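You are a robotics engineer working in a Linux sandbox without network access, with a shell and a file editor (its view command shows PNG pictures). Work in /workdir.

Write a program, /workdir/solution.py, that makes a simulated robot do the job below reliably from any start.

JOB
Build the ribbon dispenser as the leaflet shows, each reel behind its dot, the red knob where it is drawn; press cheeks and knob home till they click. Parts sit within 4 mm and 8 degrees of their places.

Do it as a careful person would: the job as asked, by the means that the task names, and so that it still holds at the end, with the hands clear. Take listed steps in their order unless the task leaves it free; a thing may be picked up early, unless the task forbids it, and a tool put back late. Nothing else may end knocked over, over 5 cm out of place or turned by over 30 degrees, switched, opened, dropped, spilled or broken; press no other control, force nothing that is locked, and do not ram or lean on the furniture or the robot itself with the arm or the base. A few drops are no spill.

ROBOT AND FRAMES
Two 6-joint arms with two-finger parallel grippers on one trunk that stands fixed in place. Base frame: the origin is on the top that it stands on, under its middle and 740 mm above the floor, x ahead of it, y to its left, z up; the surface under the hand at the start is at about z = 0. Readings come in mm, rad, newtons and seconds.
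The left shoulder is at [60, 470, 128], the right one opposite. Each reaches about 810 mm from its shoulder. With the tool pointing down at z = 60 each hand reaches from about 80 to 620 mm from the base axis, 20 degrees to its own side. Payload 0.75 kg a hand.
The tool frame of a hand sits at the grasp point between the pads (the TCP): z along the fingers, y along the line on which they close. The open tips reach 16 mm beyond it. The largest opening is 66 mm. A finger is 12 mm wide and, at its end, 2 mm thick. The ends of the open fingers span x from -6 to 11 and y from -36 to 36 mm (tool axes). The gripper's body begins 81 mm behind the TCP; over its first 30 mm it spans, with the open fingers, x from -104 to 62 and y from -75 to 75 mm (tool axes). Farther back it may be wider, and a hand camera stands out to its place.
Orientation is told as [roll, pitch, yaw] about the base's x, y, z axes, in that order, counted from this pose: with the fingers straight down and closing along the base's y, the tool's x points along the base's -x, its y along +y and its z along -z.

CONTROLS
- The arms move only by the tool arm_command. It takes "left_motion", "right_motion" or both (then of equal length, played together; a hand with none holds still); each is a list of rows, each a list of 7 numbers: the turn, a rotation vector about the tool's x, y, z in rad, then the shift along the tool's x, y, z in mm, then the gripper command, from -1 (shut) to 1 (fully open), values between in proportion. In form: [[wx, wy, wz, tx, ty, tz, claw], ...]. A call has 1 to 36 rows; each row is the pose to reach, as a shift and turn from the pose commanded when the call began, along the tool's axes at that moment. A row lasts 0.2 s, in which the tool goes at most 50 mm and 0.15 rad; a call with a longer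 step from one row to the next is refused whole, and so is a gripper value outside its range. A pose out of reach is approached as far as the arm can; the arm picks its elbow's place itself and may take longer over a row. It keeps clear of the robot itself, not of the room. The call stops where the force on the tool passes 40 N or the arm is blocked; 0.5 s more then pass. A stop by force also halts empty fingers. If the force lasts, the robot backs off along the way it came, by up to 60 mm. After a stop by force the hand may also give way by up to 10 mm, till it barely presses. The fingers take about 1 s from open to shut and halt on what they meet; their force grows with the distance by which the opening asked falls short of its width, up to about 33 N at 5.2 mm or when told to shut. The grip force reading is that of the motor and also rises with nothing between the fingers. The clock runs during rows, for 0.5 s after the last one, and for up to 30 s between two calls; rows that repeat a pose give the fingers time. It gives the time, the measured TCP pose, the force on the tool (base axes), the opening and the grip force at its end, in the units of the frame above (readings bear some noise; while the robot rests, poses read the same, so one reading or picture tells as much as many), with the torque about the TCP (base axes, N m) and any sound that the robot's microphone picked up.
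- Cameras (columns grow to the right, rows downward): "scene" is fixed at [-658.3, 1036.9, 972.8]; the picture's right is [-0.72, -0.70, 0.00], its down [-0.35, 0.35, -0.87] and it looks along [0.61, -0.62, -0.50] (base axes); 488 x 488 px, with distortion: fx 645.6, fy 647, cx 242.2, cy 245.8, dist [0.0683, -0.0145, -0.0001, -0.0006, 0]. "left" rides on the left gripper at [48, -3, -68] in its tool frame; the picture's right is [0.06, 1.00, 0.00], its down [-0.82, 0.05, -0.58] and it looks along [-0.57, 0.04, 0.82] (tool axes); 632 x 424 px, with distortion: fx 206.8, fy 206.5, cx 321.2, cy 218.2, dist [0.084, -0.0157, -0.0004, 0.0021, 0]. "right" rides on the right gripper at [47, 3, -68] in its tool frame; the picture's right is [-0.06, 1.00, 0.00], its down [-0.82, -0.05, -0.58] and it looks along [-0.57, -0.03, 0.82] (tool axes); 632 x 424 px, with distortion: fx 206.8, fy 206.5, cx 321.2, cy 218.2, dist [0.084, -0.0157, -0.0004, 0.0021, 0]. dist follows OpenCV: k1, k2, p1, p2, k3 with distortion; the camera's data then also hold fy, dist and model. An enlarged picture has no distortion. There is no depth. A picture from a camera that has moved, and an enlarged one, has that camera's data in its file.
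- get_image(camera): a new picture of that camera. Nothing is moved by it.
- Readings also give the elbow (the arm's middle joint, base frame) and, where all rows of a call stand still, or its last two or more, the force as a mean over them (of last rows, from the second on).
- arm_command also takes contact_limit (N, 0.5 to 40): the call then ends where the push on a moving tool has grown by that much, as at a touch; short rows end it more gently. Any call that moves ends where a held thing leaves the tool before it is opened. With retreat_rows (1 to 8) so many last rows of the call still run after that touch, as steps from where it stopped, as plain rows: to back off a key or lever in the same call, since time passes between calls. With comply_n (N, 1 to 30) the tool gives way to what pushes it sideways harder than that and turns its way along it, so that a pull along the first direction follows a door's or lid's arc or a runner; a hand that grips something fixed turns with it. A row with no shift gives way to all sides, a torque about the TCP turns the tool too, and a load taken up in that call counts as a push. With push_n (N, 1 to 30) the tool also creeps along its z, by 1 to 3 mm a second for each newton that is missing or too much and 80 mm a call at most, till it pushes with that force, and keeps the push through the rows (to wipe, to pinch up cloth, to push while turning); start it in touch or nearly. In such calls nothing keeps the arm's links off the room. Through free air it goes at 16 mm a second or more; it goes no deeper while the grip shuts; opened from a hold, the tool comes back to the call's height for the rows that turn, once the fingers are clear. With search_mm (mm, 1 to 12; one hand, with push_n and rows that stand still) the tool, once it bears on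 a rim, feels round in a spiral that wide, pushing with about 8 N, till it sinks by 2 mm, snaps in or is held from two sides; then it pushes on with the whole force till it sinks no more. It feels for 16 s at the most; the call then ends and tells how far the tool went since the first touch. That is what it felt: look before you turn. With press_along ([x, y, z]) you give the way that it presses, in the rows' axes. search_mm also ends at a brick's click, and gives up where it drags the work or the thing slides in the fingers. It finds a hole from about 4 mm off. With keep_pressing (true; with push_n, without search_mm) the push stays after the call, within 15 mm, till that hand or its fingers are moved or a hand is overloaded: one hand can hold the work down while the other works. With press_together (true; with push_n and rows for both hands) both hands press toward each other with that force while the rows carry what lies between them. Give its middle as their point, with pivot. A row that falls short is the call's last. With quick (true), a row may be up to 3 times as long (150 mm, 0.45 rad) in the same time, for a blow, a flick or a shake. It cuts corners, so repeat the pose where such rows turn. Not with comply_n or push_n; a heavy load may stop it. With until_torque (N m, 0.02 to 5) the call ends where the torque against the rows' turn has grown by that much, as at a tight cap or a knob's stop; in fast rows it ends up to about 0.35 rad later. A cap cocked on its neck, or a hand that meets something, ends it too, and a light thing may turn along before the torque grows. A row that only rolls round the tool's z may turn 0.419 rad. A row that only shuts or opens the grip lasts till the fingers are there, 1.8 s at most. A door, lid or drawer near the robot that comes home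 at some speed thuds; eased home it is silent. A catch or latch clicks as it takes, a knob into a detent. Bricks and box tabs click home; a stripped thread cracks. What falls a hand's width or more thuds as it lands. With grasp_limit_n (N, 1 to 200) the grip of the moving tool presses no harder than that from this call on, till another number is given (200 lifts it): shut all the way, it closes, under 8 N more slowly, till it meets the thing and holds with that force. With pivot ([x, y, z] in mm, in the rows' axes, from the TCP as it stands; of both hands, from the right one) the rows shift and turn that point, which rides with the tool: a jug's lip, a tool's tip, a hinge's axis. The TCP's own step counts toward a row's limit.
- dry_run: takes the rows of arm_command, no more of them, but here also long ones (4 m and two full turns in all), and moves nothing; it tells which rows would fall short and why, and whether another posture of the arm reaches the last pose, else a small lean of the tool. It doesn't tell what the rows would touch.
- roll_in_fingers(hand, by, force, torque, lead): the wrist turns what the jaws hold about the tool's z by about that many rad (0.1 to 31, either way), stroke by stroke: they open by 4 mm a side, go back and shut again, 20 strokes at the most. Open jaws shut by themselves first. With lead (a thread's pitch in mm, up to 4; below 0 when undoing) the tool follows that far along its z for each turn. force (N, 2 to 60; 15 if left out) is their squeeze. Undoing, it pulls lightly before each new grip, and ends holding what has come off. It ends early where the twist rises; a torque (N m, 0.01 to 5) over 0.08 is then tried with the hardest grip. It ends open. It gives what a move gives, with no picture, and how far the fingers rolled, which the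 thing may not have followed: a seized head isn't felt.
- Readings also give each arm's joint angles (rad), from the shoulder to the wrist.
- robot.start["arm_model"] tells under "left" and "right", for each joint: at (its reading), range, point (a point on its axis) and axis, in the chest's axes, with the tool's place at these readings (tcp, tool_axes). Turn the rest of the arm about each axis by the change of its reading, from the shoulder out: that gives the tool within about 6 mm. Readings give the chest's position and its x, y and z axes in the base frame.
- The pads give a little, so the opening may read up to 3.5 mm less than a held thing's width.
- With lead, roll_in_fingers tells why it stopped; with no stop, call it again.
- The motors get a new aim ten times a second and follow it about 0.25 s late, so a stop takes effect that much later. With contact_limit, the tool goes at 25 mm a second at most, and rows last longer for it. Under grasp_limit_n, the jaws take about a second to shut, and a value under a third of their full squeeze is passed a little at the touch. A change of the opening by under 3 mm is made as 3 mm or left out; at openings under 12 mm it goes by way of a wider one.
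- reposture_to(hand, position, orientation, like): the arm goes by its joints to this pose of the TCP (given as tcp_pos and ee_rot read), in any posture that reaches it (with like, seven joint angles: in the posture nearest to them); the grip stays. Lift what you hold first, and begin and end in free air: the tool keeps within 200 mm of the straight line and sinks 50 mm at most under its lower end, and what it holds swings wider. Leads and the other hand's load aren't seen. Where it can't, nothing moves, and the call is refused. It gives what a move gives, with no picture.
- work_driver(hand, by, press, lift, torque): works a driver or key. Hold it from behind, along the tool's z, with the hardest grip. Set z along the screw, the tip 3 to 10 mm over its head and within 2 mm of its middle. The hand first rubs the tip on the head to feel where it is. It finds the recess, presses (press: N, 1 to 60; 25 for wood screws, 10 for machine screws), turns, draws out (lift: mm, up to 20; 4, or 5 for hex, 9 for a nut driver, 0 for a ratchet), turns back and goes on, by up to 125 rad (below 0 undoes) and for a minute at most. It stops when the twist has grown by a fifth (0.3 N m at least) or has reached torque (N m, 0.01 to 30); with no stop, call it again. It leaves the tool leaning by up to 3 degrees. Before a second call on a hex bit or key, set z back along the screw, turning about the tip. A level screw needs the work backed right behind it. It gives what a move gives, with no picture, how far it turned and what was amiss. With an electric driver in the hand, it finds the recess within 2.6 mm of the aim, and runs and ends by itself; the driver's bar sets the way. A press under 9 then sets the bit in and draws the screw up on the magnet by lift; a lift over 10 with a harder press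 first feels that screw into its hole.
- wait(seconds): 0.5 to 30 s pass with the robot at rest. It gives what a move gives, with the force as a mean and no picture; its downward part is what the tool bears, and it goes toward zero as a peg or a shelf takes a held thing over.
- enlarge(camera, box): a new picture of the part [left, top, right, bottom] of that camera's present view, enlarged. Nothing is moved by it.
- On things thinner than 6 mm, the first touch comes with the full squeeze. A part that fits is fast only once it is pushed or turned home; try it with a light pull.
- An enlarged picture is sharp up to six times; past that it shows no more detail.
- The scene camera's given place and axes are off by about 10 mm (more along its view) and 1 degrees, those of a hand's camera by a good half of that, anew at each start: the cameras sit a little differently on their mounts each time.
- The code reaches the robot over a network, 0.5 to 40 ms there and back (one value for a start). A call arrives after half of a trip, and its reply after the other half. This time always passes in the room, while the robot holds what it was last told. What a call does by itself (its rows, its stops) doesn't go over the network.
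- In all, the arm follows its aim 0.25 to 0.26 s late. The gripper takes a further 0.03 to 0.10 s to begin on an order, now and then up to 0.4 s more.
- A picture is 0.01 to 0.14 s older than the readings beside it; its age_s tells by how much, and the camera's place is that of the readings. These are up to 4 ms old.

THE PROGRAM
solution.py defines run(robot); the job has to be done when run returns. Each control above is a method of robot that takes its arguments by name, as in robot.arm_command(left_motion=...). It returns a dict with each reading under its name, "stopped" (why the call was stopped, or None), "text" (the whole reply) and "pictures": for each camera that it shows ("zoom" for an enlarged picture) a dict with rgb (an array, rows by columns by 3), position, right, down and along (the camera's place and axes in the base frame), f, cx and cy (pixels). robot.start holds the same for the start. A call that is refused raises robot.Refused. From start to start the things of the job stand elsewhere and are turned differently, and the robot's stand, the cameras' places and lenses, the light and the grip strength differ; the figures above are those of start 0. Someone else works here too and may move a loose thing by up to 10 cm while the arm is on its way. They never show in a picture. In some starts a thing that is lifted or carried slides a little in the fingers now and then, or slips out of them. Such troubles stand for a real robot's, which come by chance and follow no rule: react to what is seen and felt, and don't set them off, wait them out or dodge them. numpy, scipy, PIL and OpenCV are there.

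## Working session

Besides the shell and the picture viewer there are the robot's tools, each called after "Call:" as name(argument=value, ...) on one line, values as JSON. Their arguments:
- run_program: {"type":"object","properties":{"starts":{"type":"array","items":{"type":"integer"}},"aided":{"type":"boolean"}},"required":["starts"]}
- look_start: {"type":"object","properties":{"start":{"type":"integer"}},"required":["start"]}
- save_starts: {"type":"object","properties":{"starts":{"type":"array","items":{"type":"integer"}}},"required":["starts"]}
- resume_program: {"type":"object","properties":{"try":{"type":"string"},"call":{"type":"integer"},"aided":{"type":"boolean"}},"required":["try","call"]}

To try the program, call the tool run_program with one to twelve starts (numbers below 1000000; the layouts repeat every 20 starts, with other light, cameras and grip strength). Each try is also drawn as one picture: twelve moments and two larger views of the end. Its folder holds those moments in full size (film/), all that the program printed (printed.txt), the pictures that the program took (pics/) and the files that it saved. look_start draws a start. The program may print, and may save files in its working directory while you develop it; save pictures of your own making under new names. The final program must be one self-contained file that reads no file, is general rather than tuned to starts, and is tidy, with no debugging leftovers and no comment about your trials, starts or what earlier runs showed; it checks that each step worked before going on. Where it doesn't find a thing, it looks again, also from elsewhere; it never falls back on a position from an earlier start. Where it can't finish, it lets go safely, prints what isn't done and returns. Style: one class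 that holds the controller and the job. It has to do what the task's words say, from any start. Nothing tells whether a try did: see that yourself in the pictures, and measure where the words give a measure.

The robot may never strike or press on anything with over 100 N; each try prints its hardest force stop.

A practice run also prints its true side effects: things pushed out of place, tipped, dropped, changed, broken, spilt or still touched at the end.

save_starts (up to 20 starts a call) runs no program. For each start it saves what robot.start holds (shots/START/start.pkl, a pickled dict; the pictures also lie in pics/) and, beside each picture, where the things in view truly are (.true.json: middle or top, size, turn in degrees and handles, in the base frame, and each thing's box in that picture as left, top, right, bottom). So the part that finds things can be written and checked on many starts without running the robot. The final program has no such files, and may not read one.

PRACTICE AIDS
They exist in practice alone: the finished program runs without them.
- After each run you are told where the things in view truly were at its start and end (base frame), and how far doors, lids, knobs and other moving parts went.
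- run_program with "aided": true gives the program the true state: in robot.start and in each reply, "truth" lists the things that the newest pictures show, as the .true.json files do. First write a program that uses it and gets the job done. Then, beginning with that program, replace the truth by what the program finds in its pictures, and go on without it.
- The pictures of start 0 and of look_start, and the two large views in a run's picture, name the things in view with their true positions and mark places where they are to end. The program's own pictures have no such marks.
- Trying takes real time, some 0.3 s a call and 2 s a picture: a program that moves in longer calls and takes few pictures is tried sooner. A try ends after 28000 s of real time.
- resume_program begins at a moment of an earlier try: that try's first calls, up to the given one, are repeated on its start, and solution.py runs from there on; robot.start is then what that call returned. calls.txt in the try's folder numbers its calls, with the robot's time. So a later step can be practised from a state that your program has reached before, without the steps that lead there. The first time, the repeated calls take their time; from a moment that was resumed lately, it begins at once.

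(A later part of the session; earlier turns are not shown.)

View /workdir/pics/m.png

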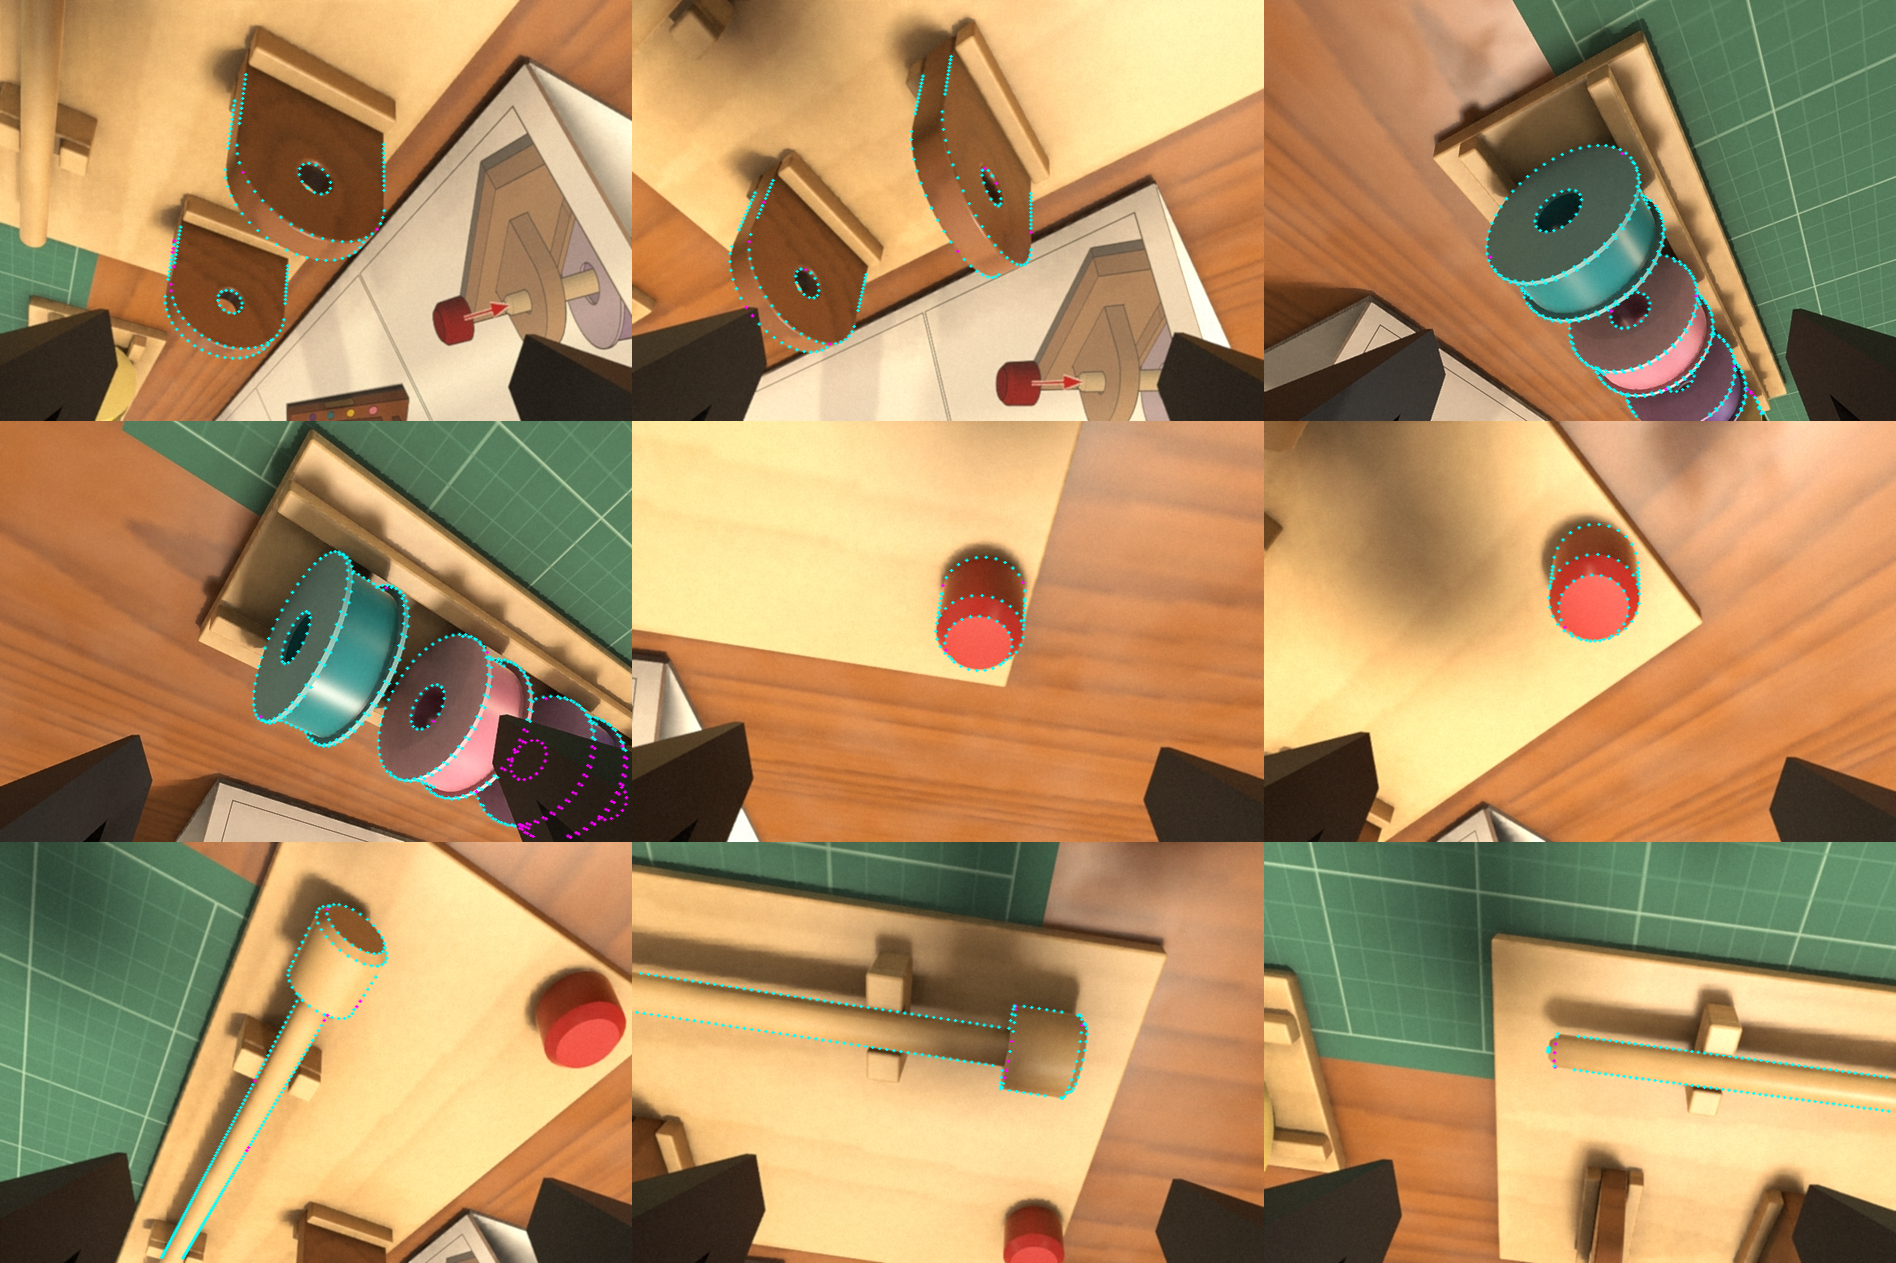

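```bash
cd /workdir; ls; wc -l dev/*.py; cat dev/geom.py dev/kin.py
```

```text
dev
pics
runs
shots
solution.py
start0
    7 dev/build.py
   61 dev/ctl0.py
   28 dev/e1.py
  312 dev/fit.py
   77 dev/geom.py
   38 dev/kin.py
   27 dev/meas.py
   16 dev/mont.py
   36 dev/shapecal.py
   29 dev/shapes.py
   13 dev/t1.py
   54 dev/t10.py
   52 dev/t2.py
   10 dev/t3.py
   29 dev/t4.py
   12 dev/t5.py
   19 dev/t6.py
   35 dev/t7.py
   47 dev/t8.py
   30 dev/t9.py
   11 dev/viz.py
  943 total
from types import SimpleNamespace as Record

import cv2
import numpy as np
from scipy.spatial import ConvexHull
from scipy.spatial.transform import Rotation

EX, EY, EZ = np.eye(3)
DEG = np.pi / 180


# ---------------------------------------------------------------- rigid motions

def unit(v):
    v = np.asarray(v, float)
    return v / np.maximum(np.linalg.norm(v, axis=-1, keepdims=True), 1e-9)


def turn(vector):
    return Rotation.from_rotvec(np.asarray(vector, float)).as_matrix()


def turn_of(matrix):
    return Rotation.from_matrix(matrix[:3, :3]).as_rotvec()


def frame(place=(0, 0, 0), axes=None):
    T = np.eye(4)
    T[:3, 3] = place
    if axes is not None:
        T[:3, :3] = axes
    return T


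def inv(T):
    return frame(-T[:3, :3].T @ T[:3, 3], T[:3, :3].T)


def apply(T, points):
    return np.asarray(points, float) @ T[:3, :3].T + T[:3, 3]


def nudged(T, twist):
    """T turned about its own origin by twist[:3] and shifted by twist[3:], in outer axes."""
    return frame(T[:3, 3] + twist[3:], turn(twist[:3]) @ T[:3, :3])


def shifted(T, shift):
    return frame(T[:3, 3] + shift, T[:3, :3])


def twist_between(A, B):
    """The twist that nudges A onto B."""
    return np.r_[turn_of(B[:3, :3] @ A[:3, :3].T), B[:3, 3] - A[:3, 3]]


def flat(x, y, z, yaw):
    return frame((x, y, z), turn(EZ * yaw))


def heading(vector):
    return float(np.arctan2(vector[1], vector[0]))


def wrap(angle, period=2 * np.pi):
    return (angle + period / 2) % period - period / 2


def tool_axes(yaw=0.0, pitch=0.0, roll=0.0):
    return Rotation.from_euler('xyz', [roll, pitch, yaw]).as_matrix() @ np.diag([-1.0, 1, -1])


def axes_with_z(z, x_hint=EZ):
    z = unit(z)
    y = np.cross(z, x_hint)
    y = unit(y if np.linalg.norm(y) > 0.05 else np.cross(z, EX + 0.3 * EY))
    return np.column_stack([np.cross(y, z), y, z])
from geom import *
#<<
# ---------------------------------------------------------------- arm kinematics

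JOINTS = [0, 1, 3, 4, 5, 6]


def arm_chain(model, chest):
    axes = unit(np.array(model['axis'])[JOINTS]) @ chest[:3, :3].T
    u, _, v = np.linalg.svd(np.array(model['tool_axes']).T)
    return Record(axes=axes, points=apply(chest, np.array(model['point'])[JOINTS]),
                  at=np.array(model['at'])[JOINTS], limits=np.array(model['range'])[JOINTS],
                  tool=chest @ frame(model['tcp'], u @ v))


def forward(chain, q):
    """The tool's pose at joint angles q, and its twist for a turn of each joint."""
    T, axes, points = np.eye(4), [], []
    turns = Rotation.from_rotvec(chain.axes * (q - chain.at)[:, None]).as_matrix()
    for R, axis, point in zip(turns, chain.axes, chain.points):
        axes.append(T[:3, :3] @ axis)
        points.append(apply(T, point))
        T = T @ frame(point - R @ point, R)
    T = T @ chain.tool
    return T, np.hstack([axes, np.cross(axes, T[:3, 3] - np.array(points))]).T


def joints_for(chain, T, q):
    """The joint angles nearest to q for a tool pose, and by how far (mm) they miss it."""
    scale = np.array([200.0, 200, 200, 1, 1, 1])
    for _ in range(25):
        here, J = forward(chain, q)
        miss, J = twist_between(here, T) * scale, J * scale[:, None]
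        if np.linalg.norm(miss) < 0.02:
            break
        step = np.linalg.solve(J.T @ J + 25 * np.eye(6), J.T @ miss)
        q = np.clip(q + step * min(1.0, 0.4 / np.abs(step).max()), *chain.limits.T)
    return q, float(np.linalg.norm(miss))
```

```bash
cd /workdir; cat dev/fit.py dev/shapes.py dev/build.py dev/viz.py dev/mont.py
```

```text
from geom import *
#<<
# ---------------------------------------------------------------- shapes
# A shape is a set of edge samples (place, tangent, outward side, expected colour step outward in
# Lab, weight), of round barrels along its z whose outline depends on the view, and of convex
# solids that hide what lies behind them.

ANY_STEP = (0.0, 0.0, 0.0)
DARKER, LIGHTER = (-1.0, 0.0, 0.0), (1.0, 0.0, 0.0)


def samples(points, tangent, outward, step=ANY_STEP, weight=1.0):
    points = np.atleast_2d(points)
    columns = [np.broadcast_to(np.asarray(c, float), points.shape) for c in (tangent, outward, step)]
    return np.hstack([points, *columns, np.full((len(points), 1), weight)])


def line(a, b, outward, step=ANY_STEP, weight=1.0, gap=3.0):
    a, b = np.array(a, float), np.array(b, float)
    n = max(2, int(np.linalg.norm(b - a) / gap))
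    t = (np.arange(n)[:, None] + 0.7) / (n + 0.4)
    return samples(a + t * (b - a), unit(b - a), outward, step, weight)


def rectangle(x0, x1, y0, y1, z, step=ANY_STEP, weight=1.0, gap=3.0):
    return np.vstack([line((x0, y0, z), (x1, y0, z), -EY, step, weight, gap),
                      line((x0, y1, z), (x1, y1, z), EY, step, weight, gap),
                      line((x0, y0, z), (x0, y1, z), -EX, step, weight, gap),
                      line((x1, y0, z), (x1, y1, z), EX, step, weight, gap)])


def arc(centre, radius, n, step=ANY_STEP, weight=1.0, u=EX, v=EY, span=2 * np.pi):
    a = (np.arange(n)[:, None] + 0.5) * span / n
    outward = np.cos(a) * u + np.sin(a) * v
    return samples(centre + radius * outward, np.cos(a) * v - np.sin(a) * u, outward, step, weight)


def solid(points, shrink=0.3):
    planes = np.unique(np.round(ConvexHull(points).equations, 5), axis=0)
    return planes + [0, 0, 0, shrink]


def block(x0, x1, y0, y1, z0, z1):
    return solid([(x, y, z) for x in (x0, x1) for y in (y0, y1) for z in (z0, z1)])


def drum(*profile):
    a = np.arange(16) * np.pi / 8
    return solid([(r * np.cos(t), r * np.sin(t), z) for z, r in profile for t in a])


def shape(edges, solids, barrels=()):
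    return Record(edges=np.vstack(edges), solids=list(solids), barrels=list(barrels))


def outline(form, eye):
    """All edge samples of a shape as seen from a point given in its own frame."""
    parts = [form.edges]
    far = np.hypot(eye[0], eye[1])
    for z0, z1, radius, step, weight in form.barrels:
        if far > radius * 1.2:
            for side in (-1, 1):
                a = heading(eye) + side * np.arccos(radius / far)
                out = np.array([np.cos(a), np.sin(a), 0])
                parts.append(line(radius * out + z0 * EZ, radius * out + z1 * EZ, out, step, weight, 2.0))
    return np.vstack(parts)


def body(form, T, turn_sd=0.0, shift_sd=0.0, parent=None):
    """A shape at pose T (in its parent's frame), free to move by so much about and along the
    parent's axes."""
    sd = np.r_[np.broadcast_to(turn_sd, 3), np.broadcast_to(shift_sd, 3)].astype(float)
    return Record(form=form, T=T.copy(), prior=T.copy(), sd=sd, parent=parent, cov=np.diag(sd ** 2))


def world(thing):
    return thing.T if thing.parent is None else world(thing.parent) @ thing.T


def hidden(points, eye, things):
    """Which points lie behind a solid of one of the things."""
    out = np.zeros(len(points), bool)
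    for thing in things:
        back = inv(world(thing))
        p, e = apply(back, points), apply(back, eye)
        for planes in thing.form.solids:
            start = p @ planes[:, :3].T + planes[:, 3]
            end = planes[:, :3] @ e + planes[:, 3]
            t = start / np.where(np.abs(start - end) < 1e-9, 1e-9, start - end)
            enter = np.where(start > 0, np.where(end > 0, 2.0, t), 0.0).max(axis=1)
            leave = np.where((start <= 0) & (end > 0), t, 1.0).min(axis=1)
            out |= enter < leave
    return out


# ---------------------------------------------------------------- pictures

def camera_pose(picture):
    u, _, v = np.linalg.svd(np.column_stack([picture['right'], picture['down'], picture['along']]))
    return frame(picture['position'], u @ v)


def make_view(picture, camera):
    rgb = np.ascontiguousarray(picture['rgb'])
    lab = cv2.cvtColor(cv2.GaussianBlur(rgb.astype(np.float32) / 255, (0, 0), 0.8), cv2.COLOR_RGB2Lab)
    return Record(rgb=rgb, lab=lab, camera=camera, size=np.array(rgb.shape[1::-1]),
                  f=np.array([picture['f'], picture.get('fy', picture['f'])]),
                  centre=np.array([picture['cx'], picture['cy']]) - 0.5,
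                  dist=np.array(picture.get('dist', np.zeros(5)), float))


def distort(xy, dist):
    x, y = xy[..., 0], xy[..., 1]
    r2 = np.minimum(x * x + y * y, 4.0)
    k = 1 + r2 * (dist[0] + r2 * (dist[1] + r2 * dist[4]))
    return np.stack([x * k + 2 * dist[2] * x * y + dist[3] * (r2 + 2 * x * x),
                     y * k + 2 * dist[3] * x * y + dist[2] * (r2 + 2 * y * y)], -1)


def project(view, points):
    p = apply(inv(world(view.camera)), points)
    uv = distort(p[..., :2] / np.maximum(p[..., 2:], 1e-3), view.dist) * view.f + view.centre
    return np.where(p[..., 2:] > 5, uv, -1e4)


def rays(view, pixels):
    seen = (np.asarray(pixels, float) - view.centre) / view.f
    xy = seen.copy()
    for _ in range(12):
        xy += 0.8 * (seen - distort(xy, view.dist))
    return unit(np.concatenate([xy, np.ones_like(xy[..., :1])], -1)) @ world(view.camera)[:3, :3].T


def eye_of(view):
    return world(view.camera)[:3, 3]


def at_height(view, pixels, z):
    d, eye = rays(view, pixels), eye_of(view)
    return eye + d * (z - eye[2]) / np.minimum(d[..., 2:], -1e-3)


def inside(view, uv, margin=3):
    return np.all((uv >= margin) & (uv <= view.size - 1 - margin), axis=-1)


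def colours_at(image, uv):
    uv = np.asarray(uv, np.float32)
    grid = uv.reshape(len(uv), -1, 2)
    out = cv2.remap(image, grid[..., 0], grid[..., 1], cv2.INTER_LINEAR, borderMode=cv2.BORDER_REPLICATE)
    return out.reshape(*uv.shape[:-1], -1)


# ---------------------------------------------------------------- fitting shapes to pictures

def visible_edges(view, thing, others):
    T, eye = world(thing), eye_of(view)
    rows = outline(thing.form, apply(inv(T), eye))
    points = apply(T, rows[:, :3])
    uv = project(view, points)
    along = project(view, points + 0.2 * rows[:, 3:6] @ T[:3, :3].T) - uv
    scale = view.f[0] / np.linalg.norm(points - eye, axis=1)
    keep = inside(view, uv, 4) & (np.linalg.norm(along, axis=1) > 0.03 * scale)
    keep[keep] = ~hidden(points[keep], eye, [thing] + [o for o in others if o is not thing])
    rows, points, uv, along = rows[keep], points[keep], uv[keep], unit(along[keep])
    normal = along[:, ::-1] * [1, -1]
    outward = project(view, points + 0.2 * rows[:, 6:9] @ T[:3, :3].T) - uv
    normal *= np.where(np.sum(normal * outward, 1) < 0, -1, 1)[:, None]
    return Record(view=view, thing=thing, local=rows[:, :3], uv=uv, along=along, normal=normal,
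                  step=rows[:, 9:12], weight=rows[:, 12], scale=scale[keep])


def edge_strength(edges, reach):
    """The colour step across each edge sample at every whole pixel within reach."""
    k = np.arange(-reach - 2, reach + 3)
    spread = np.clip(edges.scale * 0.6, 1.0, 3.0)[:, None, None, None]
    uv = (edges.uv[:, None, None] + k[None, :, None, None] * edges.normal[:, None, None]
          + spread * np.array([-1, 0, 1])[None, None, :, None] * edges.along[:, None, None])
    profile = colours_at(edges.view.lab, uv).mean(axis=2)
    change = (profile[:, 2:] - profile[:, :-2]) / 2
    strength = np.linalg.norm(change, axis=2)
    agrees = np.einsum('nkc,nc->nk', change, edges.step) >= 0
    return strength * agrees * inside(edges.view, uv[:, 1:-1, 1], 1)


def find_candidates(edges, reach, count=5):
    """Adds the strongest colour steps near each sample: how far outward they lie, and how clear."""
    s = edge_strength(edges, reach)
    a, b, c = s[:, :-2], s[:, 1:-1], s[:, 2:]
    peak = np.where((b > a) & (b >= c) & (b > 0.5), b, 0.0)
    offset = np.arange(-reach, reach + 1) + np.clip((c - a) / np.maximum(2 * (2 * b - a - c), 1e-6), -0.5, 0.5)
    best = np.argsort(-peak, axis=1)[:, :count]
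    edges.offset = np.take_along_axis(offset, best, 1)
    peak = np.take_along_axis(peak, best, 1)
    edges.clear = peak ** 2 / (peak ** 2 + 2.5 ** 2)


def lineage(thing):
    return [] if thing is None else [thing] + lineage(thing.parent)


def misfit(edges, blur):
    """Each sample's distance to the steps near it (pixels), and how much that counts."""
    points = apply(world(edges.thing), edges.local)
    moved = np.sum((project(edges.view, points) - edges.uv) * edges.normal, 1)
    gap = edges.offset - moved[:, None]
    sd = np.hypot(blur * edges.scale, 0.6)
    belief = edges.clear * np.exp(-0.5 * (gap / sd[:, None]) ** 2)
    total = belief.sum(1)
    return points, (belief * gap).sum(1) / np.maximum(total, 1e-9), total / (total + 0.15), sd


def improve(groups, free, blur):
    """One Gauss-Newton step on the poses of all free bodies."""
    index = {id(thing): 6 * i for i, thing in enumerate(free)}
    sd = np.maximum(np.concatenate([thing.sd for thing in free]), 1e-6)
    H = np.diag(1 / sd ** 2)
    g = np.concatenate([twist_between(thing.T, thing.prior) for thing in free]) / sd ** 2
    for edges in groups:
        points, gap, trust, spread = misfit(edges, blur)
        here = project(edges.view, points)
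        slope = np.stack([np.sum((project(edges.view, points + 0.05 * e) - here) * edges.normal, 1)
                          for e in np.eye(3)], 1) / 0.05
        J = np.zeros((len(points), len(g)))
        for sign, chain in ((1, lineage(edges.thing)), (-1, lineage(edges.view.camera))):
            for thing in chain:
                if id(thing) in index:
                    axes = np.eye(3) if thing.parent is None else world(thing.parent)[:3, :3]
                    lever = np.cross(points - world(thing)[:3, 3], slope)
                    J[:, index[id(thing)]:index[id(thing)] + 6] += sign * np.hstack([lever @ axes, slope @ axes])
        w = edges.weight * trust / (2 * spread) ** 2
        H += J.T @ (J * w[:, None])
        g += J.T @ (w * gap)
    cov = np.linalg.inv(H * np.outer(sd, sd)) * np.outer(sd, sd)
    step = cov @ g
    for thing in free:
        i = index[id(thing)]
        thing.T = nudged(thing.T, step[i:i + 6])
        thing.cov = cov[i:i + 6, i:i + 6]


def fit(views, things, others=(), blurs=(3.0, 1.5, 0.7, 0.35)):
    """Moves the free bodies (things, cameras and their parents) till the shapes' edges lie on the
    pictures' edges. blurs are the misfits (mm) to allow for, stage by stage. Each thing gets
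    'seen', its number of visible samples, and 'match', the share of them that found an edge."""
    chains = [b for t in list(things) + [v.camera for v in views] for b in lineage(t)]
    free = list({id(b): b for b in chains if b.sd.any()}.values())
    groups = []
    for blur in blurs:
        groups = [visible_edges(view, thing, list(things) + list(others)) for view in views for thing in things]
        groups = [edges for edges in groups if len(edges.uv)]
        for edges in groups:
            find_candidates(edges, int(np.clip(3 * blur * edges.scale.max() + 3, 4, 60)), 8 if blur > 2 else 4)
        for _ in range(5 if free else 0):
            improve(groups, free, blur)
    for thing in things:
        trust = [misfit(edges, blurs[-1])[2] for edges in groups if edges.thing is thing]
        trust = np.concatenate(trust) if trust else np.zeros(0)
        thing.seen, thing.match = len(trust), float(np.mean(trust > 0.5)) if len(trust) else 0.0
    return groups


def edge_scores(view, edges, placed, soft):
    """How well each set of placed sample points (sets, samples, 3) lies on the picture's edges,
    blurred by soft pixels."""
    lab = cv2.GaussianBlur(view.lab, (0, 0), soft)
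    gx, gy = (cv2.Sobel(lab, cv2.CV_32F, *d, scale=np.hypot(soft, 1.0) / 8) for d in ((1, 0), (0, 1)))
    uv = project(view, placed)
    gx, gy = colours_at(gx, uv), colours_at(gy, uv)
    across = gx * edges.normal[:, :1] + gy * edges.normal[:, 1:]
    along = gx * edges.along[:, :1] + gy * edges.along[:, 1:]
    strength = np.maximum(np.linalg.norm(across, axis=2) - np.linalg.norm(along, axis=2), 0)
    strength *= (np.sum(across * edges.step, 2) >= 0) * inside(view, uv, 1)
    return strength / (strength + 4.0) @ edges.weight


def grid(*spans):
    """All twists on a grid; a span is (reach, step) or None, for the three turns and three shifts."""
    ticks = [np.arange(-round(s[0] / s[1]), round(s[0] / s[1]) + 1) * s[1] if s else [0.0] for s in spans]
    return np.stack(np.meshgrid(*ticks, indexing='ij'), -1).reshape(-1, 6)


def search(views, things, mover, twists, others=(), blur=1.5, keep=1):
    """Tries twists of one body (a thing, a camera or a parent) and returns its best poses."""
    axes = np.eye(3) if mover.parent is None else world(mover.parent)[:3, :3]
    turns = Rotation.from_rotvec(twists[:, :3] @ axes.T).as_matrix()
    shifts, origin = twists[:, 3:] @ axes.T, world(mover)[:3, 3]
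    total = np.zeros(len(twists))
    for view in views:
        for thing in things:
            edges = visible_edges(view, thing, list(things) + list(others))
            carried = any(b is mover for b in lineage(thing))
            if not len(edges.uv) or carried == any(b is mover for b in lineage(view.camera)):
                continue
            thin = max(1, len(edges.uv) // 150)
            for name in ('local', 'normal', 'along', 'step', 'weight'):
                setattr(edges, name, getattr(edges, name)[::thin])
            points = apply(world(thing), edges.local) - origin
            if carried:
                placed = np.einsum('tij,nj->tni', turns, points) + shifts[:, None]
            else:
                placed = np.einsum('tji,tnj->tni', turns, points - shifts[:, None])
            total += thin * edge_scores(view, edges, placed + origin, max(0.8, blur * np.median(edges.scale) / 2))
    size = np.linalg.norm(twists / np.maximum(np.abs(twists).max(0), 1e-9), axis=1)
    total *= 1 - 0.04 * size
    best = []
    for _ in range(keep):
        i = int(np.argmax(total))
        best.append(nudged(mover.T, twists[i]))
        apart = twists - twists[i]
        total[np.linalg.norm(apart[:, 3:], axis=1) + 60 * np.linalg.norm(apart[:, :3], axis=1) < 4 * blur] = -1
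    return best
from fit import *
#<<
def base_shape():
    edges = [rectangle(-120, 120, -48.5, 48.5, 20.2, (-1, -1, 0), gap=4)]
    solids = [block(-120, 120, -48.5, 48.5, 0, 20.2)]
    for side in (-1, 1):
        edges.append(rectangle(side * 102 - 5.4, side * 102 + 5.4, -21.8, 28.8, 20.2, LIGHTER, gap=2.6))
        y0, y1 = sorted((3.5 + side * 20.6, 3.5 + side * 26.9))
        edges.append(rectangle(-77.9, 77.9, y0, y1, 28, weight=0.4, gap=4.4))
        solids.append(block(-77.9, 77.9, y0, y1, 20, 28))
    for k, step in enumerate([(-0.5, -1, 0), (-1, 0, -1), (0, 1, 1), (0, 0, 1)]):
        x = (k - 1.5) * 42
        edges.append(arc(np.array([x, -36.3, 20.2]), 7.5, 20, step, 1.5))
        for side in (-1, 1):
            x0, x1 = sorted((x + side * 12.3, x + side * 15.1))
            edges += [line((x0, -13.5, 28), (x0, 20.5, 28), -EX, DARKER, 0.3, 4.4),
                      line((x1, -13.5, 28), (x1, 20.5, 28), EX, DARKER, 0.3, 4.4)]
            solids.append(block(x0, x1, -17, 24, 20, 28))
    return shape(edges, solids)


def finger_shape():
    """One finger in tool axes, its pad at y = 0."""
    back, front, outer = np.array([-1.2, 0, 16]), np.array([8.7, 0, 16]), np.array([8.7, 1.5, 16])
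    edges = [line(back, front, EZ, LIGHTER, 2, 1.1), line(back, (-14.2, 3.5, -20.8), -EX, LIGHTER, 1, 1.5),
             line(outer, (14.4, 13.3, -11.6), EX + EY, LIGHTER, 1, 1.1)]
    wedge = [(x, y, 17) for x in (-2, 9.7) for y in (-0.3, 2.5)] + [(-28, 4, -60), (26, 0, -60), (-28, 35, -60), (26, 37, -60)]
    knuckle = [(x, y, z) for x in (0, 28) for y in (1, 26) for z in (-36, -70)]
    return shape(edges, [solid(wedge, 0), solid(knuckle, 0)])
import sys,re
out=[]
for f in sys.argv[1:]:
    s=open('/workdir/dev/'+f+'.py').read()
    if '#<<\n' in s: s=s.split('#<<\n',1)[1]
    out.append(s.strip('\n'))
open('/workdir/solution.py','w').write('\n\n\n'.join(out)+'\n')
import cv2, numpy as np
from fit import *
def draw(view,groups,blur=0.35,scale=1):
    im=view.rgb.copy()
    if scale!=1: im=cv2.resize(im,None,fx=scale,fy=scale,interpolation=cv2.INTER_CUBIC)
    for e in groups:
        if e.view is not view: continue
        pts,gap,tr,sd=misfit(e,blur); uv=project(view,pts)
        for (u,v),t in zip((uv+.5)*scale-.5,tr):
            cv2.circle(im,(int(u*8),int(v*8)),8,(0,255,255) if t>.5 else (255,0,255),-1,cv2.LINE_AA,3)
    return im
import sys, pickle
from PIL import Image, ImageDraw
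import numpy as np
def mont(ims,out,cols=3,scale=1.0,labels=None):
    ims=[Image.fromarray(i) if isinstance(i,np.ndarray) else i for i in ims]
    if scale!=1: ims=[i.resize((int(i.width*scale),int(i.height*scale)),Image.LANCZOS) for i in ims]
    w=max(i.width for i in ims); h=max(i.height for i in ims)
    W=Image.new('RGB',(w*min(cols,len(ims)),h*((len(ims)+cols-1)//cols)))
    for k,i in enumerate(ims):
        W.paste(i,((k%cols)*w,(k//cols)*h))
        if labels: ImageDraw.Draw(W).text(((k%cols)*w+3,(k//cols)*h+3),str(labels[k]),fill=(0,255,255))
    W.save(out)
if __name__=='__main__':
    L=pickle.load(open(sys.argv[1]+'/log.pkl','rb'))
    idx=eval(sys.argv[2]) if len(sys.argv)>2 else range(len(L))
    mont([L[i]['pic']['rgb'] for i in idx],'/workdir/pics/m.png',int(sys.argv[3]) if len(sys.argv)>3 else 3,float(sys.argv[4]) if len(sys.argv)>4 else 1,[f"{i} {L[i]['tag']}" for i in idx])
```

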